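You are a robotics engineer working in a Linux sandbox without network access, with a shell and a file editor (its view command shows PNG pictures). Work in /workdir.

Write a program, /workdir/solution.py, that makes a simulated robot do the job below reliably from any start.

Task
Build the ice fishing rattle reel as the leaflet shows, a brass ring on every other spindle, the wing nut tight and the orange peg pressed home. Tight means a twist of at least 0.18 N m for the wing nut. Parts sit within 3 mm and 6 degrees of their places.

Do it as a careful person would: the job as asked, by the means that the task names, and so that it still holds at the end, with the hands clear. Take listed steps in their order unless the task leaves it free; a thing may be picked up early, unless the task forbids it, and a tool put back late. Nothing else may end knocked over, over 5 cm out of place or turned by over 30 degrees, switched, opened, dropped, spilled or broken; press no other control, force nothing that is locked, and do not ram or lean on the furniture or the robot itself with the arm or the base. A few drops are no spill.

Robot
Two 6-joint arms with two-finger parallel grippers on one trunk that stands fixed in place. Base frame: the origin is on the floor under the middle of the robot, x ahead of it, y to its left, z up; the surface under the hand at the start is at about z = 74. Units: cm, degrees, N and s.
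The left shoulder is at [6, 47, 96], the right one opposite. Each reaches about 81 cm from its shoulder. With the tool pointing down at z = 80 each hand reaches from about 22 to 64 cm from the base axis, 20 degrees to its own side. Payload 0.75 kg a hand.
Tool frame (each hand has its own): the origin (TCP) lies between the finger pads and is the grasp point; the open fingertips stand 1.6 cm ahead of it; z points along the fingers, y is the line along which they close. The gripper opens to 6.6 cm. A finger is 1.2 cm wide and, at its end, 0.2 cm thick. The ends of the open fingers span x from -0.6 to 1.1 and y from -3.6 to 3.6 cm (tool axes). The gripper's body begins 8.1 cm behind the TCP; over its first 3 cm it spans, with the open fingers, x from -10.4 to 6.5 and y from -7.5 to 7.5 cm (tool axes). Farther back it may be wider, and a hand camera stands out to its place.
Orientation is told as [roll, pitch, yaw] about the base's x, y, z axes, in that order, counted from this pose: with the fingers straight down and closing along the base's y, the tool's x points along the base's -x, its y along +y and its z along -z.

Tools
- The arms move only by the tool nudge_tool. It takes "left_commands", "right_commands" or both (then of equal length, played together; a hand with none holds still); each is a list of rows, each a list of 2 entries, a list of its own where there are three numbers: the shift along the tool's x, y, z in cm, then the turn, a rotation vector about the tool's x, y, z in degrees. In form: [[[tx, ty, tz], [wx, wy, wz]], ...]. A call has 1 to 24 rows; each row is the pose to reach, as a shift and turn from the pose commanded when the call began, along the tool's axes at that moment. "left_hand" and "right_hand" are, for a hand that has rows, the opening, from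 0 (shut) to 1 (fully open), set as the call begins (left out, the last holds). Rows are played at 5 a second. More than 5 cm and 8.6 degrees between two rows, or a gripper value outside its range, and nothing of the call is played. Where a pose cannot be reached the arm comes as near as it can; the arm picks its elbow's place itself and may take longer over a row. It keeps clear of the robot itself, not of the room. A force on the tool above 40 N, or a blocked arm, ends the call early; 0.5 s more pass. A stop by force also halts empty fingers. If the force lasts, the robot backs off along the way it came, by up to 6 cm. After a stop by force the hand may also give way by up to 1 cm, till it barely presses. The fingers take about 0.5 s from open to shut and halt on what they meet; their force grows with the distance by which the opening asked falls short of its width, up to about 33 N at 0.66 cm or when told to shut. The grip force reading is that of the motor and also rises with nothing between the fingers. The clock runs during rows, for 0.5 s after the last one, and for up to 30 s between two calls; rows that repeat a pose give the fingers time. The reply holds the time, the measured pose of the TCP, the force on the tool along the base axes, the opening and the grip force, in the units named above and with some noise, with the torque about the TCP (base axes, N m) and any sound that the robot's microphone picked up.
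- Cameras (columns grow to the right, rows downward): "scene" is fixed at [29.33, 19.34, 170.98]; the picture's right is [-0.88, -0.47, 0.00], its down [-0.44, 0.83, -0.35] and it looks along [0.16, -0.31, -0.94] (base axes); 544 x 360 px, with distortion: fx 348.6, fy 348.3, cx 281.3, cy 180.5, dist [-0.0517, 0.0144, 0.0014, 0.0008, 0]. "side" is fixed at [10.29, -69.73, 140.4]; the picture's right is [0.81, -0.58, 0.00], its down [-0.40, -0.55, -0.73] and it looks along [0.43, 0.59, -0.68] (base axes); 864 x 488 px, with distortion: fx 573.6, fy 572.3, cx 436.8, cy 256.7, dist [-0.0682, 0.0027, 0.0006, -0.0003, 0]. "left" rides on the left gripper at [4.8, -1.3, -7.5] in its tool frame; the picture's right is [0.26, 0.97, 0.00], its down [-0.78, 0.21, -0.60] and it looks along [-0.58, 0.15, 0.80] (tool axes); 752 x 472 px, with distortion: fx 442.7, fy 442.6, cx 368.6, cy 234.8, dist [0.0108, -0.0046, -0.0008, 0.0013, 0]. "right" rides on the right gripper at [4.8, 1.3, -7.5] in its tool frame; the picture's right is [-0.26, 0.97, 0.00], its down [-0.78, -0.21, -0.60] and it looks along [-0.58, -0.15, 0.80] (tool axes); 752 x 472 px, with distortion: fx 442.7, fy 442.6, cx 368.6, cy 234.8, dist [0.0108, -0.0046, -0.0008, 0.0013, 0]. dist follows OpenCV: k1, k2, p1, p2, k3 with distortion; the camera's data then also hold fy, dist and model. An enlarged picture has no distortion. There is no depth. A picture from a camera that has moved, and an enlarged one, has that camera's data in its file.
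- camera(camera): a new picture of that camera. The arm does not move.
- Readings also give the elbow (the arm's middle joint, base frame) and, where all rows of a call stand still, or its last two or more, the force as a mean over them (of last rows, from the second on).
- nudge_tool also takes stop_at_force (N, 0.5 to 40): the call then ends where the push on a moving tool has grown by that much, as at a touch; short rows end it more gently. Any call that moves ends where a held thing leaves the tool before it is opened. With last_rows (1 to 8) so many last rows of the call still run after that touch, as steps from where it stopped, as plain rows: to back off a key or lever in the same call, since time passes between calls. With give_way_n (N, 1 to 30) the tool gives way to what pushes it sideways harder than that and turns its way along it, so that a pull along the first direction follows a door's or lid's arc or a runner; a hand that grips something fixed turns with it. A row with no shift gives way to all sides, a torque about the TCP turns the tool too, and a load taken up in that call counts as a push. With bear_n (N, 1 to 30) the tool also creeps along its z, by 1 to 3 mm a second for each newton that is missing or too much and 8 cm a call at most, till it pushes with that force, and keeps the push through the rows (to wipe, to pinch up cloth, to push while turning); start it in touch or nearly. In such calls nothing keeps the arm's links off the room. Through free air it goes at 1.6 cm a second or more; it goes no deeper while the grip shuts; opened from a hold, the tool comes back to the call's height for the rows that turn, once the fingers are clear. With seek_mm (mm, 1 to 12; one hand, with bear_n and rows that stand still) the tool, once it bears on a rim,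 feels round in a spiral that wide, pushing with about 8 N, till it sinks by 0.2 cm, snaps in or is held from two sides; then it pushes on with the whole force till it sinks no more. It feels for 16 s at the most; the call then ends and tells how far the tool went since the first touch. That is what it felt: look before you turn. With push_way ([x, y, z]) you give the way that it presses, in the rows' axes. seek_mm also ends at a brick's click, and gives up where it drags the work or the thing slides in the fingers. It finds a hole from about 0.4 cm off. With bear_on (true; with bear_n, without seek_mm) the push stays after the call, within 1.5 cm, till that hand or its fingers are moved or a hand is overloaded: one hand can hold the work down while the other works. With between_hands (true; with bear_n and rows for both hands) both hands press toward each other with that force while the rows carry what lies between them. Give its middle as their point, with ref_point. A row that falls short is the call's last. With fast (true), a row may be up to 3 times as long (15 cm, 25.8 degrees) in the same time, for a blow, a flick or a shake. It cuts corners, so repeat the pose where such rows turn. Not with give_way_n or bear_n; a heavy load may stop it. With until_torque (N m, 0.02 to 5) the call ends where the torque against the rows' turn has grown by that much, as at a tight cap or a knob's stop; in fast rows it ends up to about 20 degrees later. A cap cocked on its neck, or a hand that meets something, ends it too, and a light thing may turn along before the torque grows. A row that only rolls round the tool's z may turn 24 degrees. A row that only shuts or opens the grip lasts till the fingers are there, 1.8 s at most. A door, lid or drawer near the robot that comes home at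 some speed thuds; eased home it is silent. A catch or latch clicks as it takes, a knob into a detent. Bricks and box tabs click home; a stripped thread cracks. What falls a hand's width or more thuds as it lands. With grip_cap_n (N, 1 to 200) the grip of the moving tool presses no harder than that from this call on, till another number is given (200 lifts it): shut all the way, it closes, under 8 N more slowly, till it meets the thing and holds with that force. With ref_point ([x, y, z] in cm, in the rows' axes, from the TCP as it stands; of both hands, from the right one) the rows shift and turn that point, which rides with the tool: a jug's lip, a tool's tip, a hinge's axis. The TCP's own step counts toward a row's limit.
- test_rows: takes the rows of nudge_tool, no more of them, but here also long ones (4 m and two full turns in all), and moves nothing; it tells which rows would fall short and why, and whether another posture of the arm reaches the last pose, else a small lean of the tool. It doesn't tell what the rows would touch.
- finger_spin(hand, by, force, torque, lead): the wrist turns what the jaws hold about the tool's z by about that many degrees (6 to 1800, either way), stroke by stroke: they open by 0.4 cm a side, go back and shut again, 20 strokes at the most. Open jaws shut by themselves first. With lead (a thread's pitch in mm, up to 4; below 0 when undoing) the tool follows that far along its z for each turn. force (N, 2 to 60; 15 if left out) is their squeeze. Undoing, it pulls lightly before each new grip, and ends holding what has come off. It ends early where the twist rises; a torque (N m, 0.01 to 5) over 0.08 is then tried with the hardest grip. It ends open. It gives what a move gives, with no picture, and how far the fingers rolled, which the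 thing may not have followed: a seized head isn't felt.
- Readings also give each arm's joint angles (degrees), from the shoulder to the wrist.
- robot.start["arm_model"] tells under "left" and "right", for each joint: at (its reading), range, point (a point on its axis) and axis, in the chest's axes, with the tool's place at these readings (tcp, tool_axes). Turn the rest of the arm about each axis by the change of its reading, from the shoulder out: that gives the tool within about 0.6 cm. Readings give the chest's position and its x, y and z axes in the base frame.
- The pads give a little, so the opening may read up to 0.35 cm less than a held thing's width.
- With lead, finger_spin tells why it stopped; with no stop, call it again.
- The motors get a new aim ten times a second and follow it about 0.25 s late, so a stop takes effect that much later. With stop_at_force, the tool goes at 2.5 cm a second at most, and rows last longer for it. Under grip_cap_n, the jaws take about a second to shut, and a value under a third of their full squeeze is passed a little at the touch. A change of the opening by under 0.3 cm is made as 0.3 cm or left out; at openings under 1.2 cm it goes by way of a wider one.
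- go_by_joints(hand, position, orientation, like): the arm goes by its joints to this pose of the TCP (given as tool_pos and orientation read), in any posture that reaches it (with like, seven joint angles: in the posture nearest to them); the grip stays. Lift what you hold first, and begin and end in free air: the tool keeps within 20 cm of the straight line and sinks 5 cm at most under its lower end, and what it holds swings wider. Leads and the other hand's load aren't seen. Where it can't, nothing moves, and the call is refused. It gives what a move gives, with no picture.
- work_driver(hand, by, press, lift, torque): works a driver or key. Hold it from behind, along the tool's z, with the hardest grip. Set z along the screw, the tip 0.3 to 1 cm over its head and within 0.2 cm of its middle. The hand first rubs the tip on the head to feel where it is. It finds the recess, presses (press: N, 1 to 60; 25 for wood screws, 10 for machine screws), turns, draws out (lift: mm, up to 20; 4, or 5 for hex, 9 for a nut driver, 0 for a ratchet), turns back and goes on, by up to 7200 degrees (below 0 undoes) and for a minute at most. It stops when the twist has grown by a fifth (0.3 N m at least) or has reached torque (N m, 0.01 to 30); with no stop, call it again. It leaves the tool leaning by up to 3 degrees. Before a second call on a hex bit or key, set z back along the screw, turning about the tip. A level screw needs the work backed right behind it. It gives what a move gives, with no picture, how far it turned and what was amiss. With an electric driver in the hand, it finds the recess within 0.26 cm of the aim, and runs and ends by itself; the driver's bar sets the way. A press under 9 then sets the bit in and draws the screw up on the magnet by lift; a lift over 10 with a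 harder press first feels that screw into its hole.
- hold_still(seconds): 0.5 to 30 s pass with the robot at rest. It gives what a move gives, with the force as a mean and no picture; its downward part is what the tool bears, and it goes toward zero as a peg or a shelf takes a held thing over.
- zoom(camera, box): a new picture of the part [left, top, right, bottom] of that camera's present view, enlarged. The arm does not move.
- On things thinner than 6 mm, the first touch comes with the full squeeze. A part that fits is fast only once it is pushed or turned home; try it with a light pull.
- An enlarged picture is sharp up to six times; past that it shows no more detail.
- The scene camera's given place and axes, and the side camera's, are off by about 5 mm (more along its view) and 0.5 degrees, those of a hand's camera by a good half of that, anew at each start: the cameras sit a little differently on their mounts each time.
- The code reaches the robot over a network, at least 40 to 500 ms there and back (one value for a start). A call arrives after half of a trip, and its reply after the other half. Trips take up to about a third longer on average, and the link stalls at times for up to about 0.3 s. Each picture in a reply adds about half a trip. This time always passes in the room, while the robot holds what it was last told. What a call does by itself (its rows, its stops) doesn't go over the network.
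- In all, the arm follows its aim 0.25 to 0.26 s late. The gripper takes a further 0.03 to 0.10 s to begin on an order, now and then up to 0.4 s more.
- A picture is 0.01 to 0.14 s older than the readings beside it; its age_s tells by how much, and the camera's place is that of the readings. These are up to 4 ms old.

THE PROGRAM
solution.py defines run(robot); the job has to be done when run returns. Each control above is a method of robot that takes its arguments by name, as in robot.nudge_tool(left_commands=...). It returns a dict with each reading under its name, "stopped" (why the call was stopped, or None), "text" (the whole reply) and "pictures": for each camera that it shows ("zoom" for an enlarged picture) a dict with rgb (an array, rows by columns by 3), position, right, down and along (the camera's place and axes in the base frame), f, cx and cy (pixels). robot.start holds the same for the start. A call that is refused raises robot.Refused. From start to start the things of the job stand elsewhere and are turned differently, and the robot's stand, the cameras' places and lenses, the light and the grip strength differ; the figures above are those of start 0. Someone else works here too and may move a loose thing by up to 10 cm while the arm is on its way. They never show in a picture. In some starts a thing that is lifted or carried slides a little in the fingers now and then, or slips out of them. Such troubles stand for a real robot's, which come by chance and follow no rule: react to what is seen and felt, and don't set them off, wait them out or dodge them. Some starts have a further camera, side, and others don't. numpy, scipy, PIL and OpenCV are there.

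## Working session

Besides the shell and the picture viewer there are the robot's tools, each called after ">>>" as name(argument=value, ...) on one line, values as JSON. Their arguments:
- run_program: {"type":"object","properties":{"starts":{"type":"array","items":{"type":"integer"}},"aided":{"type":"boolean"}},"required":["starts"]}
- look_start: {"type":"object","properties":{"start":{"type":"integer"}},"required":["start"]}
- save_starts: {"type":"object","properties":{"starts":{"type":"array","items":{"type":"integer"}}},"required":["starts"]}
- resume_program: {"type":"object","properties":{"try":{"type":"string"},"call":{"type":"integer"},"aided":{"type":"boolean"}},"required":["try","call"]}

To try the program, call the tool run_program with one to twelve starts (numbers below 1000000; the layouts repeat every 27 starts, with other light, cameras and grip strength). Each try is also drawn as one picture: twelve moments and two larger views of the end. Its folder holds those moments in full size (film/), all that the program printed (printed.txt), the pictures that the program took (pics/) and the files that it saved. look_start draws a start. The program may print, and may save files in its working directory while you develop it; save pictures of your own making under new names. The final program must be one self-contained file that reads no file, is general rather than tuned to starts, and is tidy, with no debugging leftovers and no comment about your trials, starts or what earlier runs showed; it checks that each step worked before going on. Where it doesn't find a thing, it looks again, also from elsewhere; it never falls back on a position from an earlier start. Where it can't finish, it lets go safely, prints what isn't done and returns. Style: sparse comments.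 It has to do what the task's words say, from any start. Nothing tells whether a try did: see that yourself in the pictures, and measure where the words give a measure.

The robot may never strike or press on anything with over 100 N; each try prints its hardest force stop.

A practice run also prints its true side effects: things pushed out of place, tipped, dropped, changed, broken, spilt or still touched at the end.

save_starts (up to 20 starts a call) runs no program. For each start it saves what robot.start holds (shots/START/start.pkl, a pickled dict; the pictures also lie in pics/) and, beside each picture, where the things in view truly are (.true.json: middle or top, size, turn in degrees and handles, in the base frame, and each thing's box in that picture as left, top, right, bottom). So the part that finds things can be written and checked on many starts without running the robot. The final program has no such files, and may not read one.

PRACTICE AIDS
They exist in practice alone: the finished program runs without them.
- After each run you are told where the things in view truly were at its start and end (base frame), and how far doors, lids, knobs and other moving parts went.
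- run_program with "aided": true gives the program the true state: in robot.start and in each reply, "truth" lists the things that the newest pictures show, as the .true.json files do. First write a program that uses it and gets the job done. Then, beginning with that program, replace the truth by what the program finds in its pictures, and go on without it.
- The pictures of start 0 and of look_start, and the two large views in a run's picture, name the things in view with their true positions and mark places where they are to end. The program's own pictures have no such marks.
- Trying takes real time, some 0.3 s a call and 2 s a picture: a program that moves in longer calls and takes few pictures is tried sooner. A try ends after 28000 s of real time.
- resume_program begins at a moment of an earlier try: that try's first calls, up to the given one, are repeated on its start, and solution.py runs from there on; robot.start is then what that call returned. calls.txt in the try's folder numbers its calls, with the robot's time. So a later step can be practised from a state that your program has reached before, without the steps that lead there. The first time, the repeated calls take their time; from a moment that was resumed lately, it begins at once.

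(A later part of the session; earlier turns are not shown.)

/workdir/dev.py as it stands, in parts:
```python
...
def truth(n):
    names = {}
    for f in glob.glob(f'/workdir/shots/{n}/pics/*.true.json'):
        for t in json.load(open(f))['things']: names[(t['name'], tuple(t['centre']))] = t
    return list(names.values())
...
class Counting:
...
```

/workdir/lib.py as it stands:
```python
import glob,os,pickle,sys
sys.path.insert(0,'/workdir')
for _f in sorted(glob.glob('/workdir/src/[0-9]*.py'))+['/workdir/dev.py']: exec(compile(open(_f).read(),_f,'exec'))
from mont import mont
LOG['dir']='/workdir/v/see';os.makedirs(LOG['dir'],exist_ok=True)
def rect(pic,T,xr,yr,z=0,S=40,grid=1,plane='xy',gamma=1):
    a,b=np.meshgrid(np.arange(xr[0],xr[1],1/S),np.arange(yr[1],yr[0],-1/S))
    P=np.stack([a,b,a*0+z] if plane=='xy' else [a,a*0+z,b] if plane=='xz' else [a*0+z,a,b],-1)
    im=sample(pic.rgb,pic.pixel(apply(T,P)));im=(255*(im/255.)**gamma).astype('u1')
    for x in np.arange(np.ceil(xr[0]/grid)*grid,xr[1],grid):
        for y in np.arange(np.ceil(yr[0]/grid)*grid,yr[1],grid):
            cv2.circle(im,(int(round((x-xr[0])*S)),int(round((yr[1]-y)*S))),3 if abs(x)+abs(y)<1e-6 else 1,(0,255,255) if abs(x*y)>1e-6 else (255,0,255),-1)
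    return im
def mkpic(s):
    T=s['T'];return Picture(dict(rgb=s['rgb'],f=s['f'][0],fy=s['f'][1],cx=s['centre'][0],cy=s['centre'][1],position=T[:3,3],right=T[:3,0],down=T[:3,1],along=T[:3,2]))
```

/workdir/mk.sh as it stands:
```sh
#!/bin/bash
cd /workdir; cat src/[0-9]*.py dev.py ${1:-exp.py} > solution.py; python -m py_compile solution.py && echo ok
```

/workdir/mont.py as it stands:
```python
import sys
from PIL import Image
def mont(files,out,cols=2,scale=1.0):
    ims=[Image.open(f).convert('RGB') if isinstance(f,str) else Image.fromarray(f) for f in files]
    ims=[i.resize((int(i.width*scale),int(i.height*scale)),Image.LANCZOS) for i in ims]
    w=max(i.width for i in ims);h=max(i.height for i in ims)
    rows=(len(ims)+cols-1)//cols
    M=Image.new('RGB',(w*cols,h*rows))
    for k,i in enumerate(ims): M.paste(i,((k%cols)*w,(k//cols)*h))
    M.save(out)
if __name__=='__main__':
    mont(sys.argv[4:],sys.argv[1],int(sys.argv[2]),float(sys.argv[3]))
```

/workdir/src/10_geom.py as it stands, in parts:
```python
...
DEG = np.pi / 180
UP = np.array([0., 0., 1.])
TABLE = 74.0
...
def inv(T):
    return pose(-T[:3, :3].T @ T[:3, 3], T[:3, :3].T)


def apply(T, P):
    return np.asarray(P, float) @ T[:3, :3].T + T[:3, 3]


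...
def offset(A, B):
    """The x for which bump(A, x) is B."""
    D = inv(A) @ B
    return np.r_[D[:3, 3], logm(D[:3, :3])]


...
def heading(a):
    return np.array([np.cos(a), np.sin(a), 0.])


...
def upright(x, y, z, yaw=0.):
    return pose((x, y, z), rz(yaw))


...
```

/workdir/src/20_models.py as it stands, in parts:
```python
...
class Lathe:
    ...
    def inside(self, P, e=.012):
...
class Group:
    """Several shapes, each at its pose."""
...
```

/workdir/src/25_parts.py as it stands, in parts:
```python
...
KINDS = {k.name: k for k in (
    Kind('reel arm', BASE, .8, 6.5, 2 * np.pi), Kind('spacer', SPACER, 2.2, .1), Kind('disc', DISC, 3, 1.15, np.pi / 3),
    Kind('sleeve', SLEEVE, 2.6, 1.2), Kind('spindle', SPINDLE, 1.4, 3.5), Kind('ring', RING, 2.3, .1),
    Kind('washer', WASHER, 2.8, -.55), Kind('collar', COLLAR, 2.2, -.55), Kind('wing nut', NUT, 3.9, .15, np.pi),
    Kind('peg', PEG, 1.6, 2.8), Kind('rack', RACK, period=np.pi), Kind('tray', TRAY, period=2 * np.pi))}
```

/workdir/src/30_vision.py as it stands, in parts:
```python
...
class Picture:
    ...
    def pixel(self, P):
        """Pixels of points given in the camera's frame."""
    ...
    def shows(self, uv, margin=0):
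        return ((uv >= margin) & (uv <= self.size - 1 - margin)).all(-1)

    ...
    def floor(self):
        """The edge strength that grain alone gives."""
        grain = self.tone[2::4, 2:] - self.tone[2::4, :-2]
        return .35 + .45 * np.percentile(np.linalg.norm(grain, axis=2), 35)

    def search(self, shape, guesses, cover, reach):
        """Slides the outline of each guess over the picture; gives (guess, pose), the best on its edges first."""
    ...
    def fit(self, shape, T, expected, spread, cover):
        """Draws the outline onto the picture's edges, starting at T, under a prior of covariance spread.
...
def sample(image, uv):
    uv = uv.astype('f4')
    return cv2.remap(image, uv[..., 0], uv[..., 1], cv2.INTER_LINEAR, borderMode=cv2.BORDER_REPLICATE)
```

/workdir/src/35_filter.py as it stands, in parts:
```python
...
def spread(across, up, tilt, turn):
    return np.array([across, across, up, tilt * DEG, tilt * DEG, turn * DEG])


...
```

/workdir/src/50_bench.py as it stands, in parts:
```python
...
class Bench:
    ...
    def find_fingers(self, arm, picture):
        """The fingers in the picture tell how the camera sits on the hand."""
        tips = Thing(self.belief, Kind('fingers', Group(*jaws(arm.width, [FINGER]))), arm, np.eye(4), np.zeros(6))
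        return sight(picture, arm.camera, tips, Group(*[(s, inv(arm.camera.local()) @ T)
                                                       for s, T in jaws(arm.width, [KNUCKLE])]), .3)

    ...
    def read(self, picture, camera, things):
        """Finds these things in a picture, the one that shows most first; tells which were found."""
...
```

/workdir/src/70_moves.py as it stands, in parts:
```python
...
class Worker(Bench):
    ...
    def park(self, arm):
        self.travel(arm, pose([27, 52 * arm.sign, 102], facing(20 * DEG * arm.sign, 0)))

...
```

View /workdir/v/a.jpg

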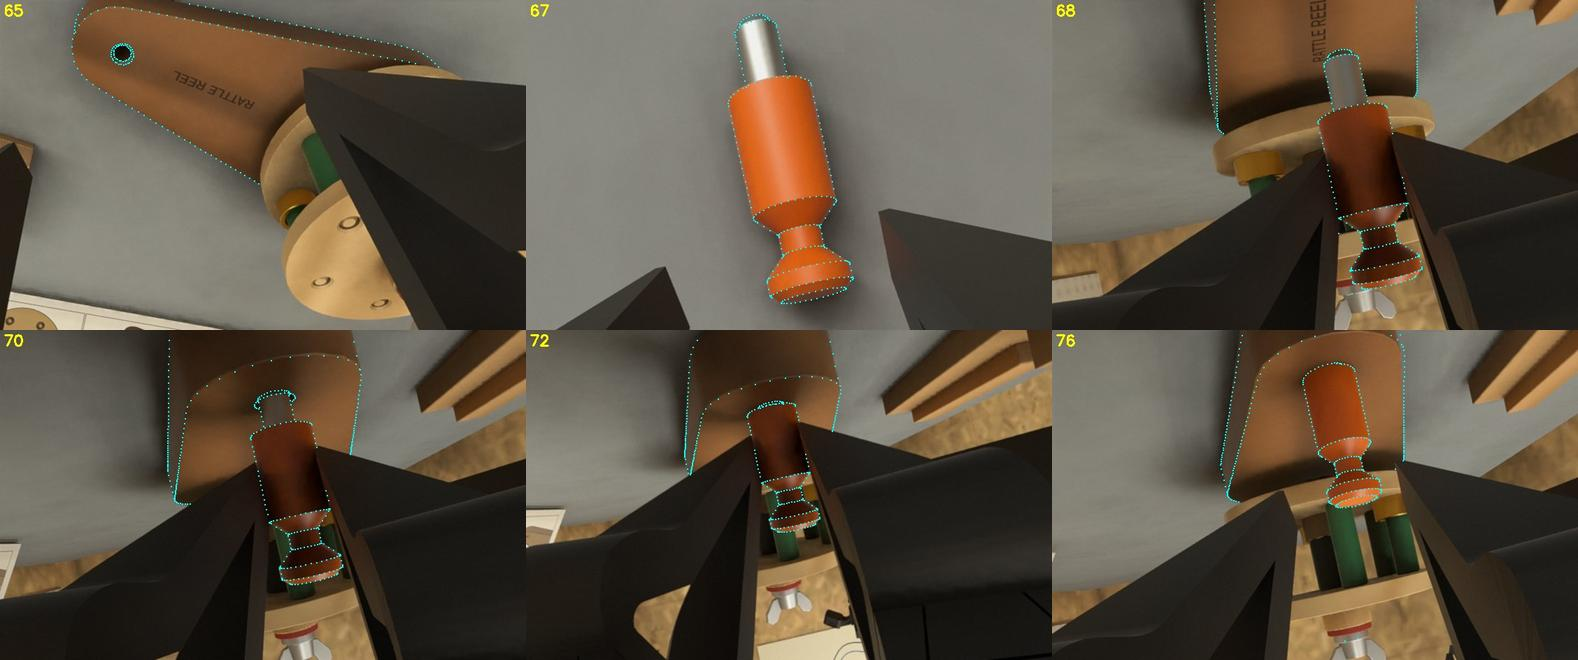

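```bash
cd /workdir && tail -25 runs/009_start27/solution.py; cat runs/009_start27/calls.txt | cut -c1-200; ls runs/009_start27/pics; python - <<'E'
import pickle
s=pickle.load(open('runs/009_start27/survey.pkl','rb'))
print(type(s),len(s))
for p in s: print({k:(v.shape if k=='rgb' else v) for k,v in p.items() if k in('rgb','f','cx','cy','centre','dist','along','position')})
E
```

```text
            go=np.abs(d)*n>np.radians([.03,.03,.04,.15,.15,.2])
            Q.append(q+np.where(go,np.where(d>0,s.lead[1],s.lead[0]),mid))
        last=Q[-1];L=[s.kin.fk(x) for x in Q+[last]*dwell+[q+mid]]
        for i in range(0,len(L),24): s.play(L[i:i+24],tag=tag)
        e=s.qm();s.log[-1].update(goal=p,gR=R,q0=q0,qg=q,qe=e,last=last,lead=s.lead.copy(),n=n)
        for j in np.flatnonzero(go):
            k=int(d[j]>0);err=q[j]-e[j]
            s.lead[k,j]+=np.clip(.6*err,-.005,.005)
def run(robot):
    import os
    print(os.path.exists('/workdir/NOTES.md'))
    for h,s in(('left',1),('right',-1)):
        robot.go_by_joints(hand=h,position=[27,56*s,102],orientation=[0,0,20*s])
    C=robot.start['pictures']['scene'];H,W=C['rgb'].shape[:2]
    g=np.array([[x,y,74.5] for x in np.arange(18,75,2.) for y in np.arange(-44,53,2.)])
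    uv=np.array([proj(C,p) for p in g]);uv=uv[(uv>0).all(1)&(uv<[W,H]).all(1)]
    z=min(6,8.5*np.linalg.norm(C['position']-[45,0,74])/C['f']);w,h=W/z,H/z
    lo,hi=uv.min(0),uv.max(0);out=[]
    for v in np.linspace(lo[1],hi[1]-h,int(np.ceil((hi[1]-lo[1])/h*1.03))):
        row=uv[(uv[:,1]>=v)&(uv[:,1]<=v+h),0];a,b=row.min(),row.max()
        for u in np.linspace(a,b-w,int(np.ceil((b-a)/w*1.03))):
            u=np.clip(u,0,W-w);v=np.clip(v,0,H-h)
            out.append(robot.zoom(camera='scene',box=[int(u),int(v),int(u+w),int(v+h)])['pictures']['zoom'])
    out.append(robot.camera(camera='scene')['pictures']['scene'])
    pickle.dump(out,open('survey.pkl','wb'))
1 2.4 s go_by_joints
2 4.5 s go_by_joints
3 4.7 s zoom
4 5.0 s zoom
5 5.3 s zoom
6 5.6 s zoom
7 5.8 s camera
000_left.json
000_left.png
000_right.json
000_right.png
000_scene.json
000_scene.png
000_side.json
000_side.png
003_zoom.json
003_zoom.png
004_zoom.json
004_zoom.png
005_zoom.json
005_zoom.png
007_zoom.json
007_zoom.png
008_scene.json
008_scene.png
<class 'list'> 5
{'position': array([-5.0000e-02,  4.0000e+00,  2.0376e+02]), 'along': array([ 0.3181, -0.0903, -0.9438]), 'f': 1144.3, 'cx': 548.8, 'cy': 287.9, 'rgb': (358, 544, 3)}
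{'position': array([-5.0000e-02,  4.0000e+00,  2.0376e+02]), 'along': array([ 0.3181, -0.0903, -0.9438]), 'f': 1153.7, 'cx': 206.7, 'cy': 287.7, 'rgb': (358, 544, 3)}
{'position': array([-5.0000e-02,  4.0000e+00,  2.0376e+02]), 'along': array([ 0.3181, -0.0903, -0.9438]), 'f': 1145.0, 'cx': 531.5, 'cy': -5.9, 'rgb': (358, 544, 3)}
{'position': array([-5.0000e-02,  4.0000e+00,  2.0376e+02]), 'along': array([ 0.3181, -0.0903, -0.9438]), 'f': 1153.0, 'cx': 180.5, 'cy': -6.2, 'rgb': (358, 544, 3)}
{'position': array([-5.0000e-02,  4.0000e+00,  2.0376e+02]), 'along': array([ 0.3181, -0.0903, -0.9438]), 'f': 467.4, 'cx': 281.3, 'cy': 180.5, 'dist': array([-0.0517,  0.0144,  0.0014,  0.0008,  0.    ]), 'rgb': (360, 544, 3)}
```

```bash
cd /workdir && cat > src/55_survey.py <<'E'
# ---------------------------------------------------------------- the view from above

SCALE = 11
NEAR, FAR = np.array([12., -58]), np.array([86., 66])


def overview(robot, low=NEAR, high=FAR):
    """Enlarged pictures of the scene camera, joined into one that looks straight down on this part of the bench."""
    whole = Picture(robot.camera(camera='scene')['pictures']['scene'])
    eye = whole.T[:3, 3]
    y, x = np.meshgrid(np.arange(high[1], low[1], -1 / SCALE), np.arange(high[0], low[0], -1 / SCALE))
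    points = apply(inv(whole.T), np.stack([x, y, 0 * x + TABLE], -1))
    spots = whole.pixel(points)
    rgb = sample(whole.rgb, spots) * whole.shows(spots)[..., None].astype('u1')
    spots = spots[whole.shows(spots) & (x > 17) & (x < 75)][::37]
    size = whole.size / min(6, SCALE * np.median(points[..., 2]) / whole.f[0])
    step = size - 10
    for v in np.arange(spots[:, 1].min(), spots[:, 1].max(), step[1]) if len(spots) else ():
        row = spots[(spots[:, 1] >= v) & (spots[:, 1] <= v + step[1]), 0]
        for u in np.arange(row.min(), row.max(), step[0]):
            corner = np.clip([u - 5, v - 5], 0, whole.size - size)
            tile = Picture(robot.zoom(camera='scene', box=[int(c) for c in np.r_[corner, corner + size]])['pictures']['zoom'])
            uv = tile.pixel(points)
            rgb = np.where(tile.shows(uv, 1)[..., None], sample(tile.rgb, uv), rgb)
    return Picture(dict(rgb=rgb, position=eye, right=[0, -1, 0], down=[-1, 0, 0], along=[0, 0, -1],
                        f=SCALE * (eye[2] - TABLE), cx=SCALE * (high[1] - eye[1]), cy=SCALE * (high[0] - eye[0])))


E
cat > exp.py <<'E'
class Spy(Counting):
    found={}
    def __getattr__(s,name):
        f=Counting.__getattr__(s,name)
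        def g(**k):
            r=f(**k)
            for t in r.get('truth',[]) if isinstance(r.get('truth'),list) else r.get('truth',{}).get('things',[]): s.found[(t['name'],tuple(t.get('centre',())))]=t
            return r
        return g
def run(robot):
    robot=Spy(robot);b=Worker(robot)
    for a in b.arms:
        b.find_fingers(a,a.first);b.park(a)
    n=robot.n;pic=overview(robot);print('tiles',robot.n-n)
    pickle.dump(dict(rgb=pic.rgb,T=pic.T,f=pic.f,centre=pic.centre,truth=list(robot.found.values())),open('survey.pkl','wb'))
    cv2.imwrite('over.jpg',pic.rgb[...,::-1])
    print(len(robot.found))
E
./mk.sh
```

```text
ok
```

>>> run_program(starts=[282,283], aided=true)

```text
start 282: the program ran to its end; ended at 10 s after 13 calls; force stops 0; side effects: none; picture: runs/038_start282/film.png
truly, at the start (base frame, cm): reel arm middle [36.5, -1.0, 80.5], turned 90.0 degrees; nylon spacer middle [37.7, -19.8, 74.6], turned 123.0 degrees; reel disc middle [28.3, 24.0, 75.2], turned -160.0 degrees; reel disc middle [48.4, 25.1, 75.2], turned 155.0 degrees; hub sleeve middle [48.9, 13.1, 75.6], turned -166.0 degrees; cage spindle middle [46.4, -23.7, 78.5], turned -63.0 degrees; cage spindle middle [50.3, -21.7, 78.5], turned -63.0 degrees; cage spindle middle [48.2, -27.2, 78.5], turned -63.0 degrees; cage spindle middle [52.1, -25.2, 78.5], turned -63.0 degrees; cage spindle middle [50.1, -30.8, 78.5], turned -63.0 degrees; cage spindle middle [54.0, -28.8, 78.5], turned -63.0 degrees; rattle ring middle [50.5, -9.0, 74.6], turned -62.0 degrees; rattle ring middle [28.9, -34.7, 74.6], turned -108.0 degrees; rattle ring middle [47.7, -47.3, 74.6], turned 151.0 degrees; drag washer middle [26.9, -15.2, 76.2], turned -97.0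 degrees; steel collar middle [26.3, -19.7, 76.2], turned -97.0 degrees
truly, at the end (base frame, cm): reel arm middle [36.5, -1.0, 80.5], turned 90.0 degrees; nylon spacer middle [37.7, -19.8, 74.6], turned 123.0 degrees; reel disc middle [28.3, 24.0, 75.2], turned -160.0 degrees; reel disc middle [48.4, 25.1, 75.2], turned 155.0 degrees; hub sleeve middle [48.9, 13.1, 75.6], turned -166.0 degrees; cage spindle middle [46.4, -23.7, 78.5], turned -63.0 degrees; cage spindle middle [50.3, -21.7, 78.5], turned -63.0 degrees; cage spindle middle [48.2, -27.2, 78.5], turned -63.0 degrees; cage spindle middle [52.1, -25.2, 78.5], turned -63.0 degrees; cage spindle middle [50.1, -30.8, 78.5], turned -63.0 degrees; cage spindle middle [54.0, -28.8, 78.5], turned -63.0 degrees; rattle ring middle [50.5, -9.0, 74.6], turned -62.0 degrees; rattle ring middle [28.9, -34.7, 74.6], turned -108.0 degrees; rattle ring middle [47.7, -47.3, 74.6], turned 151.0 degrees; drag washer middle [26.9, -15.2, 76.2], turned -97.0 degrees; steel collar middle [26.3, -19.7, 76.2], turned -97.0 degrees
  [1] seen fingers share 0.68 odd 1.8 [-0.35  0.03  0.45] [-0.06  0.02  0.03]
  [2] seen fingers share 0.66 odd 1.5 [0.06 0.07 0.21] [ 0.06  0.07 -0.17]
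tiles 9
16

start 283: the program ran to its end; ended at 17 s after 13 calls; force stops 0; side effects: none; picture: runs/038_start283/film.png
truly, at the start (base frame, cm): reel arm middle [35.1, -11.6, 80.5], turned -168.0 degrees; nylon spacer middle [38.6, 0.5, 74.6], turned -3.0 degrees; reel disc middle [40.4, 11.1, 75.2], turned 94.0 degrees; reel disc middle [53.1, 31.6, 75.2], turned 80.0 degrees; hub sleeve middle [38.2, 27.4, 75.6], turned -106.0 degrees; cage spindle middle [43.8, -32.0, 78.5], turned -58.0 degrees; cage spindle middle [47.5, -29.7, 78.5], turned -58.0 degrees; cage spindle middle [45.9, -35.4, 78.5], turned -58.0 degrees; cage spindle middle [49.6, -33.0, 78.5], turned -58.0 degrees; cage spindle middle [48.1, -38.8, 78.5], turned -58.0 degrees; cage spindle middle [51.8, -36.4, 78.5], turned -58.0 degrees; rattle ring middle [54.3, 2.2, 74.6], turned 120.0 degrees; rattle ring middle [61.6, -32.1, 74.6], turned 25.0 degrees; rattle ring middle [61.1, -10.7, 74.6], turned 157.0 degrees; drag washer middle [35.8, -23.7, 76.2], turned -98.0 degrees; steel collar middle [35.2, -28.1, 76.2], turned -98.0 degrees
truly, at the end (base frame, cm): reel arm middle [35.1, -11.6, 80.5], turned -168.0 degrees; nylon spacer middle [38.6, 0.5, 74.6], turned -3.0 degrees; reel disc middle [40.4, 11.1, 75.2], turned 94.0 degrees; reel disc middle [53.1, 31.6, 75.2], turned 80.0 degrees; hub sleeve middle [38.2, 27.4, 75.6], turned -106.0 degrees; cage spindle middle [43.8, -32.0, 78.5], turned -58.0 degrees; cage spindle middle [47.5, -29.7, 78.5], turned -58.0 degrees; cage spindle middle [45.9, -35.4, 78.5], turned -58.0 degrees; cage spindle middle [49.6, -33.0, 78.5], turned -58.0 degrees; cage spindle middle [48.1, -38.8, 78.5], turned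 -58.0 degrees; cage spindle middle [51.8, -36.4, 78.5], turned -58.0 degrees; rattle ring middle [54.3, 2.2, 74.6], turned 120.0 degrees; rattle ring middle [61.6, -32.1, 74.6], turned 25.0 degrees; rattle ring middle [61.1, -10.7, 74.6], turned 157.0 degrees; drag washer middle [35.8, -23.7, 76.2], turned -98.0 degrees; steel collar middle [35.2, -28.1, 76.2], turned -98.0 degrees
  [1] seen fingers share 0.66 odd 2.8 [-0.19  0.14  0.56] [ 0.06  0.02 -0.14]
tiles 9
16
```

View /workdir/runs/038_start282/over.jpg

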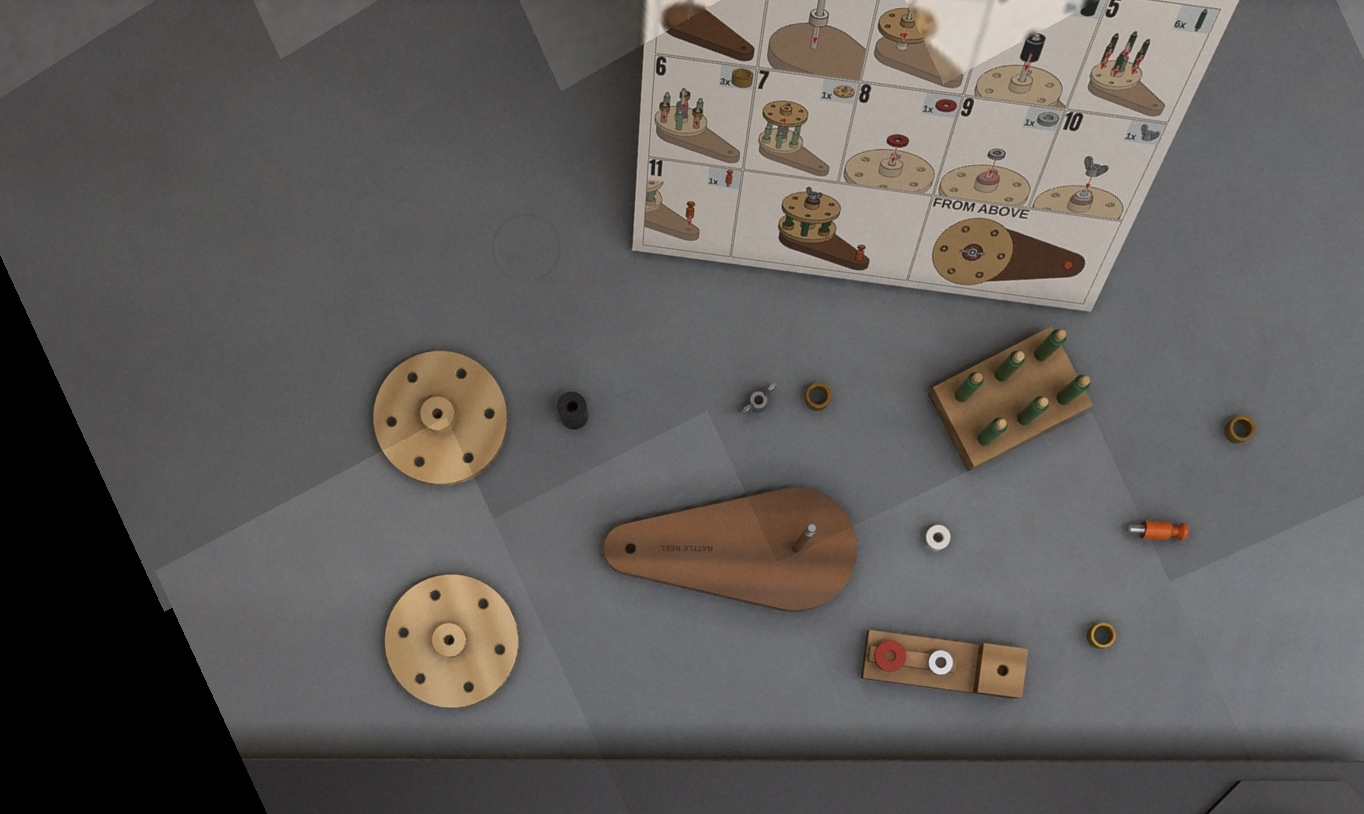

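```bash
cd /workdir && ls runs/038_start282/pics; cat runs/038_start283/calls.txt
```

```text
000_left.json
000_left.png
000_right.json
000_right.png
000_scene.json
000_scene.png
000_side.json
000_side.png
006_scene.json
006_scene.png
007_zoom.json
007_zoom.png
008_zoom.json
008_zoom.png
009_zoom.json
009_zoom.png
010_zoom.json
010_zoom.png
011_zoom.json
011_zoom.png
012_zoom.json
012_zoom.png
013_zoom.json
013_zoom.png
014_zoom.json
014_zoom.png
1 1.2 s go_by_joints
2 6.0 s nudge_tool
3 7.3 s go_by_joints
4 10.3 s nudge_tool
5 10.7 s camera
6 11.6 s zoom
7 12.4 s zoom
8 13.2 s zoom
9 13.9 s zoom
10 14.7 s zoom
11 15.4 s zoom
12 16.1 s zoom
13 16.9 s zoom
```

```bash
cd /workdir && python - <<'E'
s=open('src/55_survey.py').read()
s=s.replace("""            rgb = np.where(tile.shows(uv, 1)[..., None], sample(tile.rgb, uv), rgb)
""","""            inside = tile.shows(uv, 1) & plain.any(2)
            if inside.any():
                fine = sample(tile.rgb, uv)[inside]
                rgb[inside] = (fine * np.median((plain[inside] + 1.) / (fine + 1.), axis=0)).clip(0, 255)
""").replace("""    rgb = sample(whole.rgb, spots) * whole.shows(spots)[..., None].astype('u1')
    spots = spots[whole.shows(spots) & (x > 17) & (x < 75)][::37]
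""","""    plain = sample(whole.rgb, spots) * whole.shows(spots)[..., None].astype('u1')
    rgb, spots = plain.copy(), spots[whole.shows(spots) & (x > 17) & (x < 75)][::37]
""")
open('src/55_survey.py','w').write(s)
E
cat > mkover.py <<'E'
from lib import *
import re
os.makedirs('over',exist_ok=True)
def load(f):
    d=json.load(open(f));d['rgb']=cv2.imread(f[:-5]+'.png')[...,::-1];return d
class Replay:
    def __init__(s,run):
        s.z=[load(f) for f in sorted(glob.glob(run+'/pics/*_zoom.json')) if 'true' not in f]
        s.w=load(sorted(glob.glob(run+'/pics/*_scene.json'))[-1]);s.z=[z for z in s.z if np.allclose(z['position'],s.w['position'],atol=.1)];s.i=0
    def camera(s,camera): return {'pictures':{'scene':s.w}}
    def zoom(s,camera,box):
        s.i+=1;return {'pictures':{'zoom':s.z[s.i%len(s.z)]}}
for run in sys.argv[1:]:
    n=int(run.split('start')[1]);pic=overview(Replay(run))
    pickle.dump(dict(rgb=pic.rgb,T=pic.T,f=pic.f,centre=pic.centre),open(f'over/{n}.pkl','wb'))
E
python mkover.py runs/009_start* runs/038_start*; ls over; python - <<'E'
from lib import *
allp=[]
for n in range(27):
    t=truth(n);w=[a for a in t if 'washer' in a['name']];c=[a for a in t if 'collar' in a['name']]
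    allp+=[a['centre'][:2] for a in t]
    if w and c: print(n,apply(inv(upright(*w[0]['centre'],w[0]['yaw']*DEG)),c[0]['centre']),end='; ')
print(np.min(allp,0),np.max(allp,0))
print(sorted(np.round(np.array(allp)[:,1]))[:8],sorted(np.round(np.array(allp)[:,1]))[-8:],sorted(np.round(np.array(allp)[:,0]))[-12:])
ims=[cv2.resize(pickle.load(open(f,'rb'))['rgb'],None,fx=.38,fy=.38,interpolation=cv2.INTER_AREA) for f in sorted(glob.glob('over/*.pkl'))][:12]
cv2.imwrite('v/a.jpg',np.vstack([np.hstack(ims[i:i+3]) for i in range(0,12,3)])[...,::-1])
E
```

```text
27.pkl
28.pkl
282.pkl
283.pkl
29.pkl
30.pkl
31.pkl
32.pkl
33.pkl
34.pkl
35.pkl
36.pkl
37.pkl
38.pkl
0 [4.5  0.08 0.  ]; 1 [4.5  0.08 0.  ]; 2 [4.54 0.05 0.  ]; 3 [ 4.57 -0.01  0.  ]; 4 [4.43 0.04 0.  ]; 5 [4.49 0.03 0.  ]; 6 [ 4.52 -0.01  0.  ]; 7 [ 4.5  -0.08  0.  ]; 8 [4.51 0.01 0.  ]; 9 [ 4.5  -0.08  0.  ]; 10 [4.54 0.03 0.  ]; 11 [ 4.46 -0.03  0.  ]; 12 [ 4.54 -0.05  0.  ]; 13 [4.54 0.03 0.  ]; 14 [4.53 0.08 0.  ]; 15 [ 4.5  -0.02  0.  ]; 16 [4.49 0.11 0.  ]; 17 [ 4.46 -0.    0.  ]; 18 [4.48 0.05 0.  ]; 19 [ 4.53 -0.03  0.  ]; 20 [ 4.46 -0.    0.  ]; 21 [ 4.5  -0.02  0.  ]; 22 [4.52 0.07 0.  ]; 23 [4.51 0.09 0.  ]; 24 [4.59 0.06 0.  ]; 25 [4.5 0.  0. ]; 26 [ 4.45 -0.08  0.  ]; [ 22.5 -47.3] [66.9 55.7]
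[np.float64(-47.0), np.float64(-45.0), np.float64(-42.0), np.float64(-40.0), np.float64(-39.0), np.float64(-38.0), np.float64(-36.0), np.float64(-35.0)] [np.float64(40.0), np.float64(41.0), np.float64(43.0), np.float64(43.0), np.float64(44.0), np.float64(45.0), np.float64(45.0), np.float64(56.0)] [np.float64(62.0), np.float64(63.0), np.float64(63.0), np.float64(64.0), np.float64(64.0), np.float64(65.0), np.float64(65.0), np.float64(66.0), np.float64(66.0), np.float64(66.0), np.float64(66.0), np.float64(67.0)]
```

View /workdir/v/a.jpg

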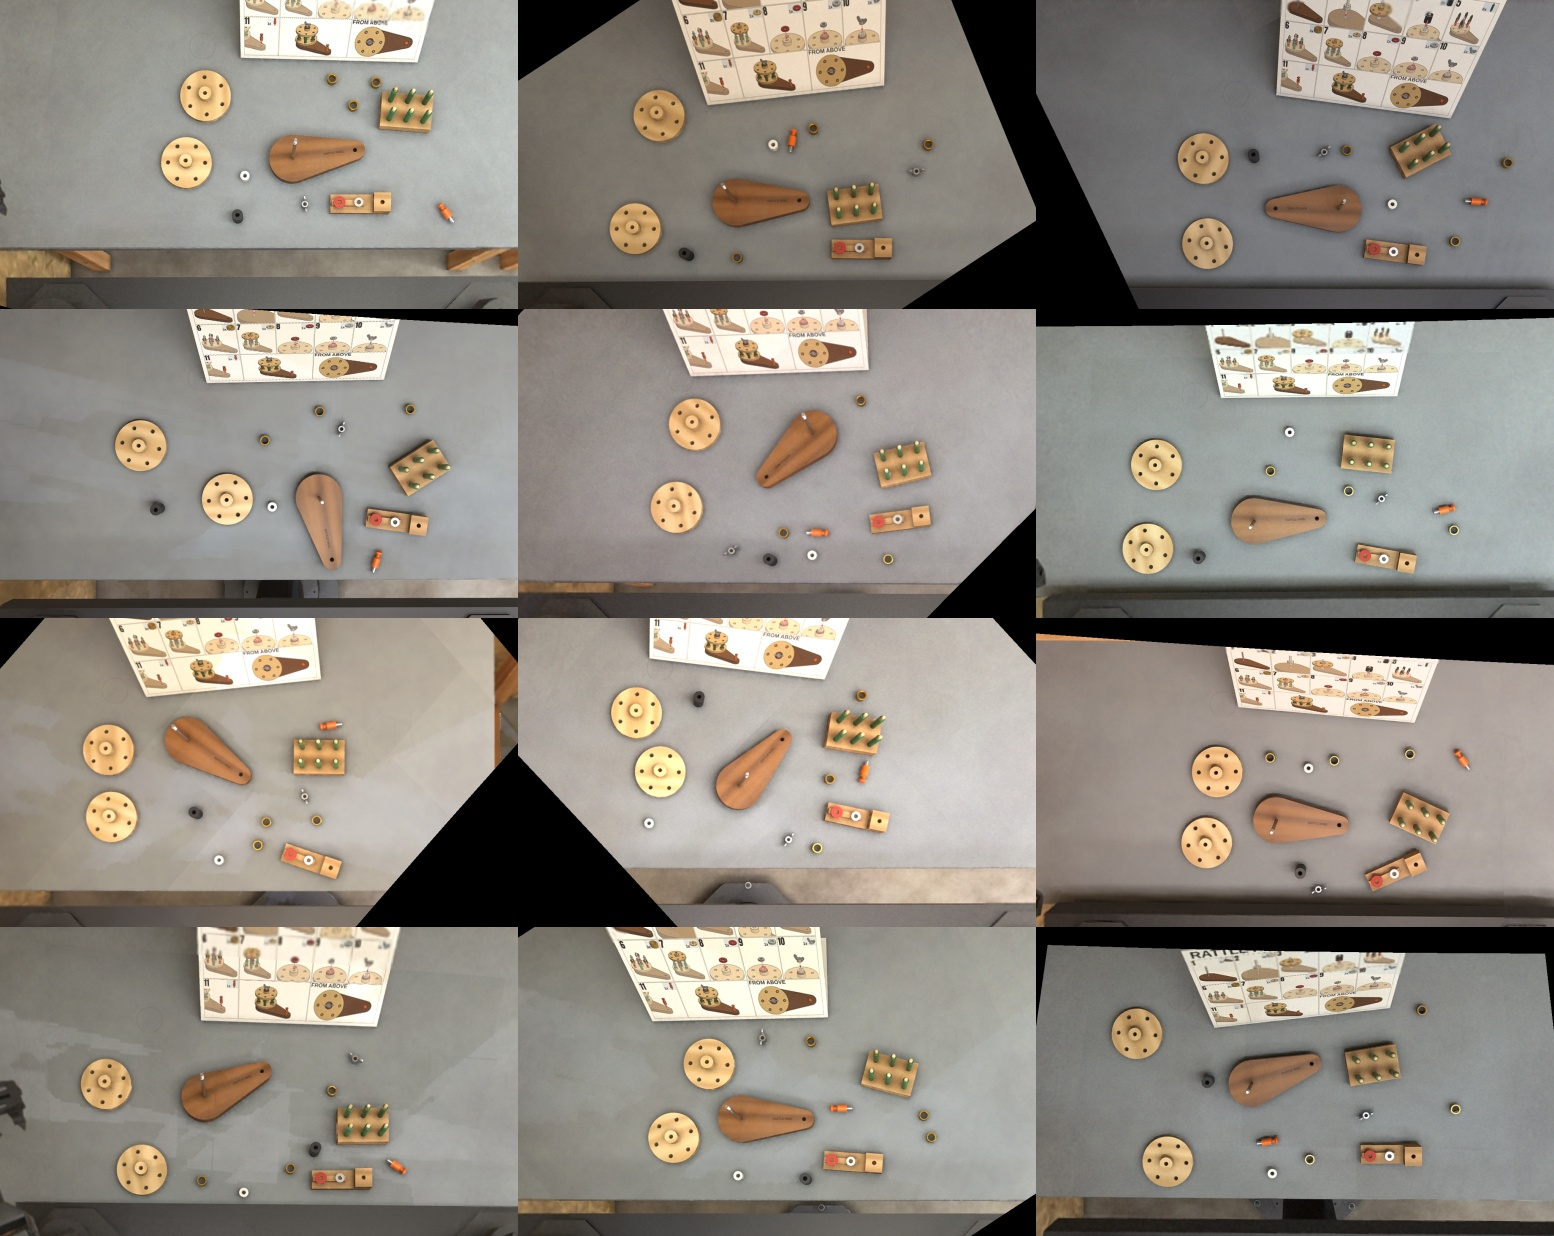

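```bash
cd /workdir && cat > c1.py <<'E'
from lib import *
def ld(n):
    s=pickle.load(open(f'over/{n}.pkl','rb'));T=s['T']
    return Picture(dict(rgb=s['rgb'],f=s['f'][0],cx=s['centre'][0],cy=s['centre'][1],position=T[:3,3],right=T[:3,0],down=T[:3,1],along=T[:3,2]))
NS=sorted(int(f[5:-4]) for f in glob.glob('over/*.pkl'))
if __name__=='__main__':
  stats={};crops=[]
  for n in NS:
    pic=ld(n);L=np.log(cv2.GaussianBlur(pic.rgb,(0,0),.8).astype('f4')+6)
    tab=np.median(L[200:650,300:1100].reshape(-1,3),0);c=L-tab
    small=cv2.resize(pic.rgb,None,fx=.125,fy=.125,interpolation=cv2.INTER_AREA)
    bg=np.log(cv2.resize(cv2.medianBlur(small,31),tuple(pic.size)).astype('f4')+6)
    F=np.dstack([c[...,0]-c[...,1],c[...,0]-c[...,2],(L-bg).mean(2)])
    print(n,np.exp(tab)-6,pic.T[:3,3],round(pic.floor(),2))
    for t in truth(n%27):
        nm=t['name'].split()[1];cc=np.array(t['centre']);a=t['yaw']*DEG
        if nm=='arm': cc=cc-5.85*heading(a);nm='reel arm'
        T=inv(pic.T)@upright(cc[0],cc[1],t['foot_top_z'][0],a);sh=KINDS[nm].shape
        S=np.diag(spread(.8,.02,.1,2)**2);r=pic.search(sh,[T],Group(),20)
        if not r: continue
        T2,info,share=pic.fit(sh,r[0][1],T,S,Group())
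        r_={'spacer':.8,'sleeve':.9,'ring':1,'disc':3,'reel arm':3,'washer':.9,'collar':.8,'spindle':.3}[nm];z={'reel arm':2,'disc':1,'spindle':3}.get(nm) or sh.high
        uv=pic.pixel(apply(T2,[r_*heading(a)+z*UP for a in np.arange(12)*np.pi/6]))
        stats.setdefault(nm,[]).append(np.r_[np.median(sample(F,uv[None])[0],0),share,np.linalg.norm(offset(T,T2)[:2])])
  for k,v in stats.items(): print(k,len(v),'mean',np.mean(v,0),'min',np.min(v,0),'max',np.max(v,0))
E
python c1.py
```

```text
27 [167. 167. 159.] [ -0.05   4.   203.76] 0.94
28 [132. 125. 113.] [  3.46 -12.21 176.88] 0.78
29 [165. 157. 152.] [  7.06 -30.04 203.88] 0.99
30 [161. 167. 163.] [ 51.92   1.52 217.81] 0.9
31 [182. 172. 158.] [ 22.62 -16.67 195.64] 0.58
32 [198. 190. 181.] [ 22.79  29.14 177.91] 0.88
33 [168. 154. 145.] [ 70.41  -4.39 211.13] 0.65
34 [146. 143. 133.] [-12.    10.06 205.66] 0.77
35 [162. 160. 148.] [ 15.92 -17.64 176.8 ] 0.78
36 [138. 138. 134.] [ 66.63   6.31 180.68] 0.97
37 [111. 107. 100.] [ 22.68  37.67 181.62] 0.72
38 [160. 158. 149.] [  9.58  36.08 174.24] 0.77
282 [120. 118. 117.] [ 20.53   5.67 182.42] 0.92
283 [155. 153. 149.] [ 50.65  -4.05 180.28] 0.66
reel arm 14 mean [ 0.34  0.68 -0.24  0.83  0.89] min [ 0.26  0.51 -0.36  0.62  0.29] max [ 0.39  0.8  -0.11  0.9   1.93]
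spacer 14 mean [-0.01 -0.02  0.49  0.76  0.88] min [-0.06 -0.14  0.31  0.68  0.09] max [0.04 0.07 0.59 0.82 1.67]
disc 28 mean [0.16 0.47 0.2  0.73 0.88] min [-0.    0.26 -0.18  0.5   0.19] max [0.2  0.59 0.29 0.81 2.12]
sleeve 14 mean [ 0.03  0.03 -0.69  0.86  0.86] min [ 0.   -0.02 -0.9   0.82  0.29] max [ 0.06  0.08 -0.33  0.9   1.81]
spindle 84 mean [-0.24  0.16 -0.68  0.78  0.96] min [-0.44 -0.1  -1.02  0.63  0.2 ] max [ 0.07  0.46 -0.05  0.88  1.91]
ring 42 mean [ 0.18  0.66 -0.12  0.88  0.98] min [-0.03  0.16 -0.38  0.75  0.19] max [0.29 0.93 0.47 0.97 2.02]
washer 14 mean [ 0.86  0.98 -0.28  0.93  0.91] min [ 0.78  0.89 -0.34  0.9   0.29] max [ 0.9   1.04 -0.12  0.96  1.7 ]
collar 14 mean [-0.01 -0.03  0.46  0.89  0.92] min [-0.06 -0.14  0.27  0.82  0.28] max [0.04 0.04 0.69 0.96 1.69]
```

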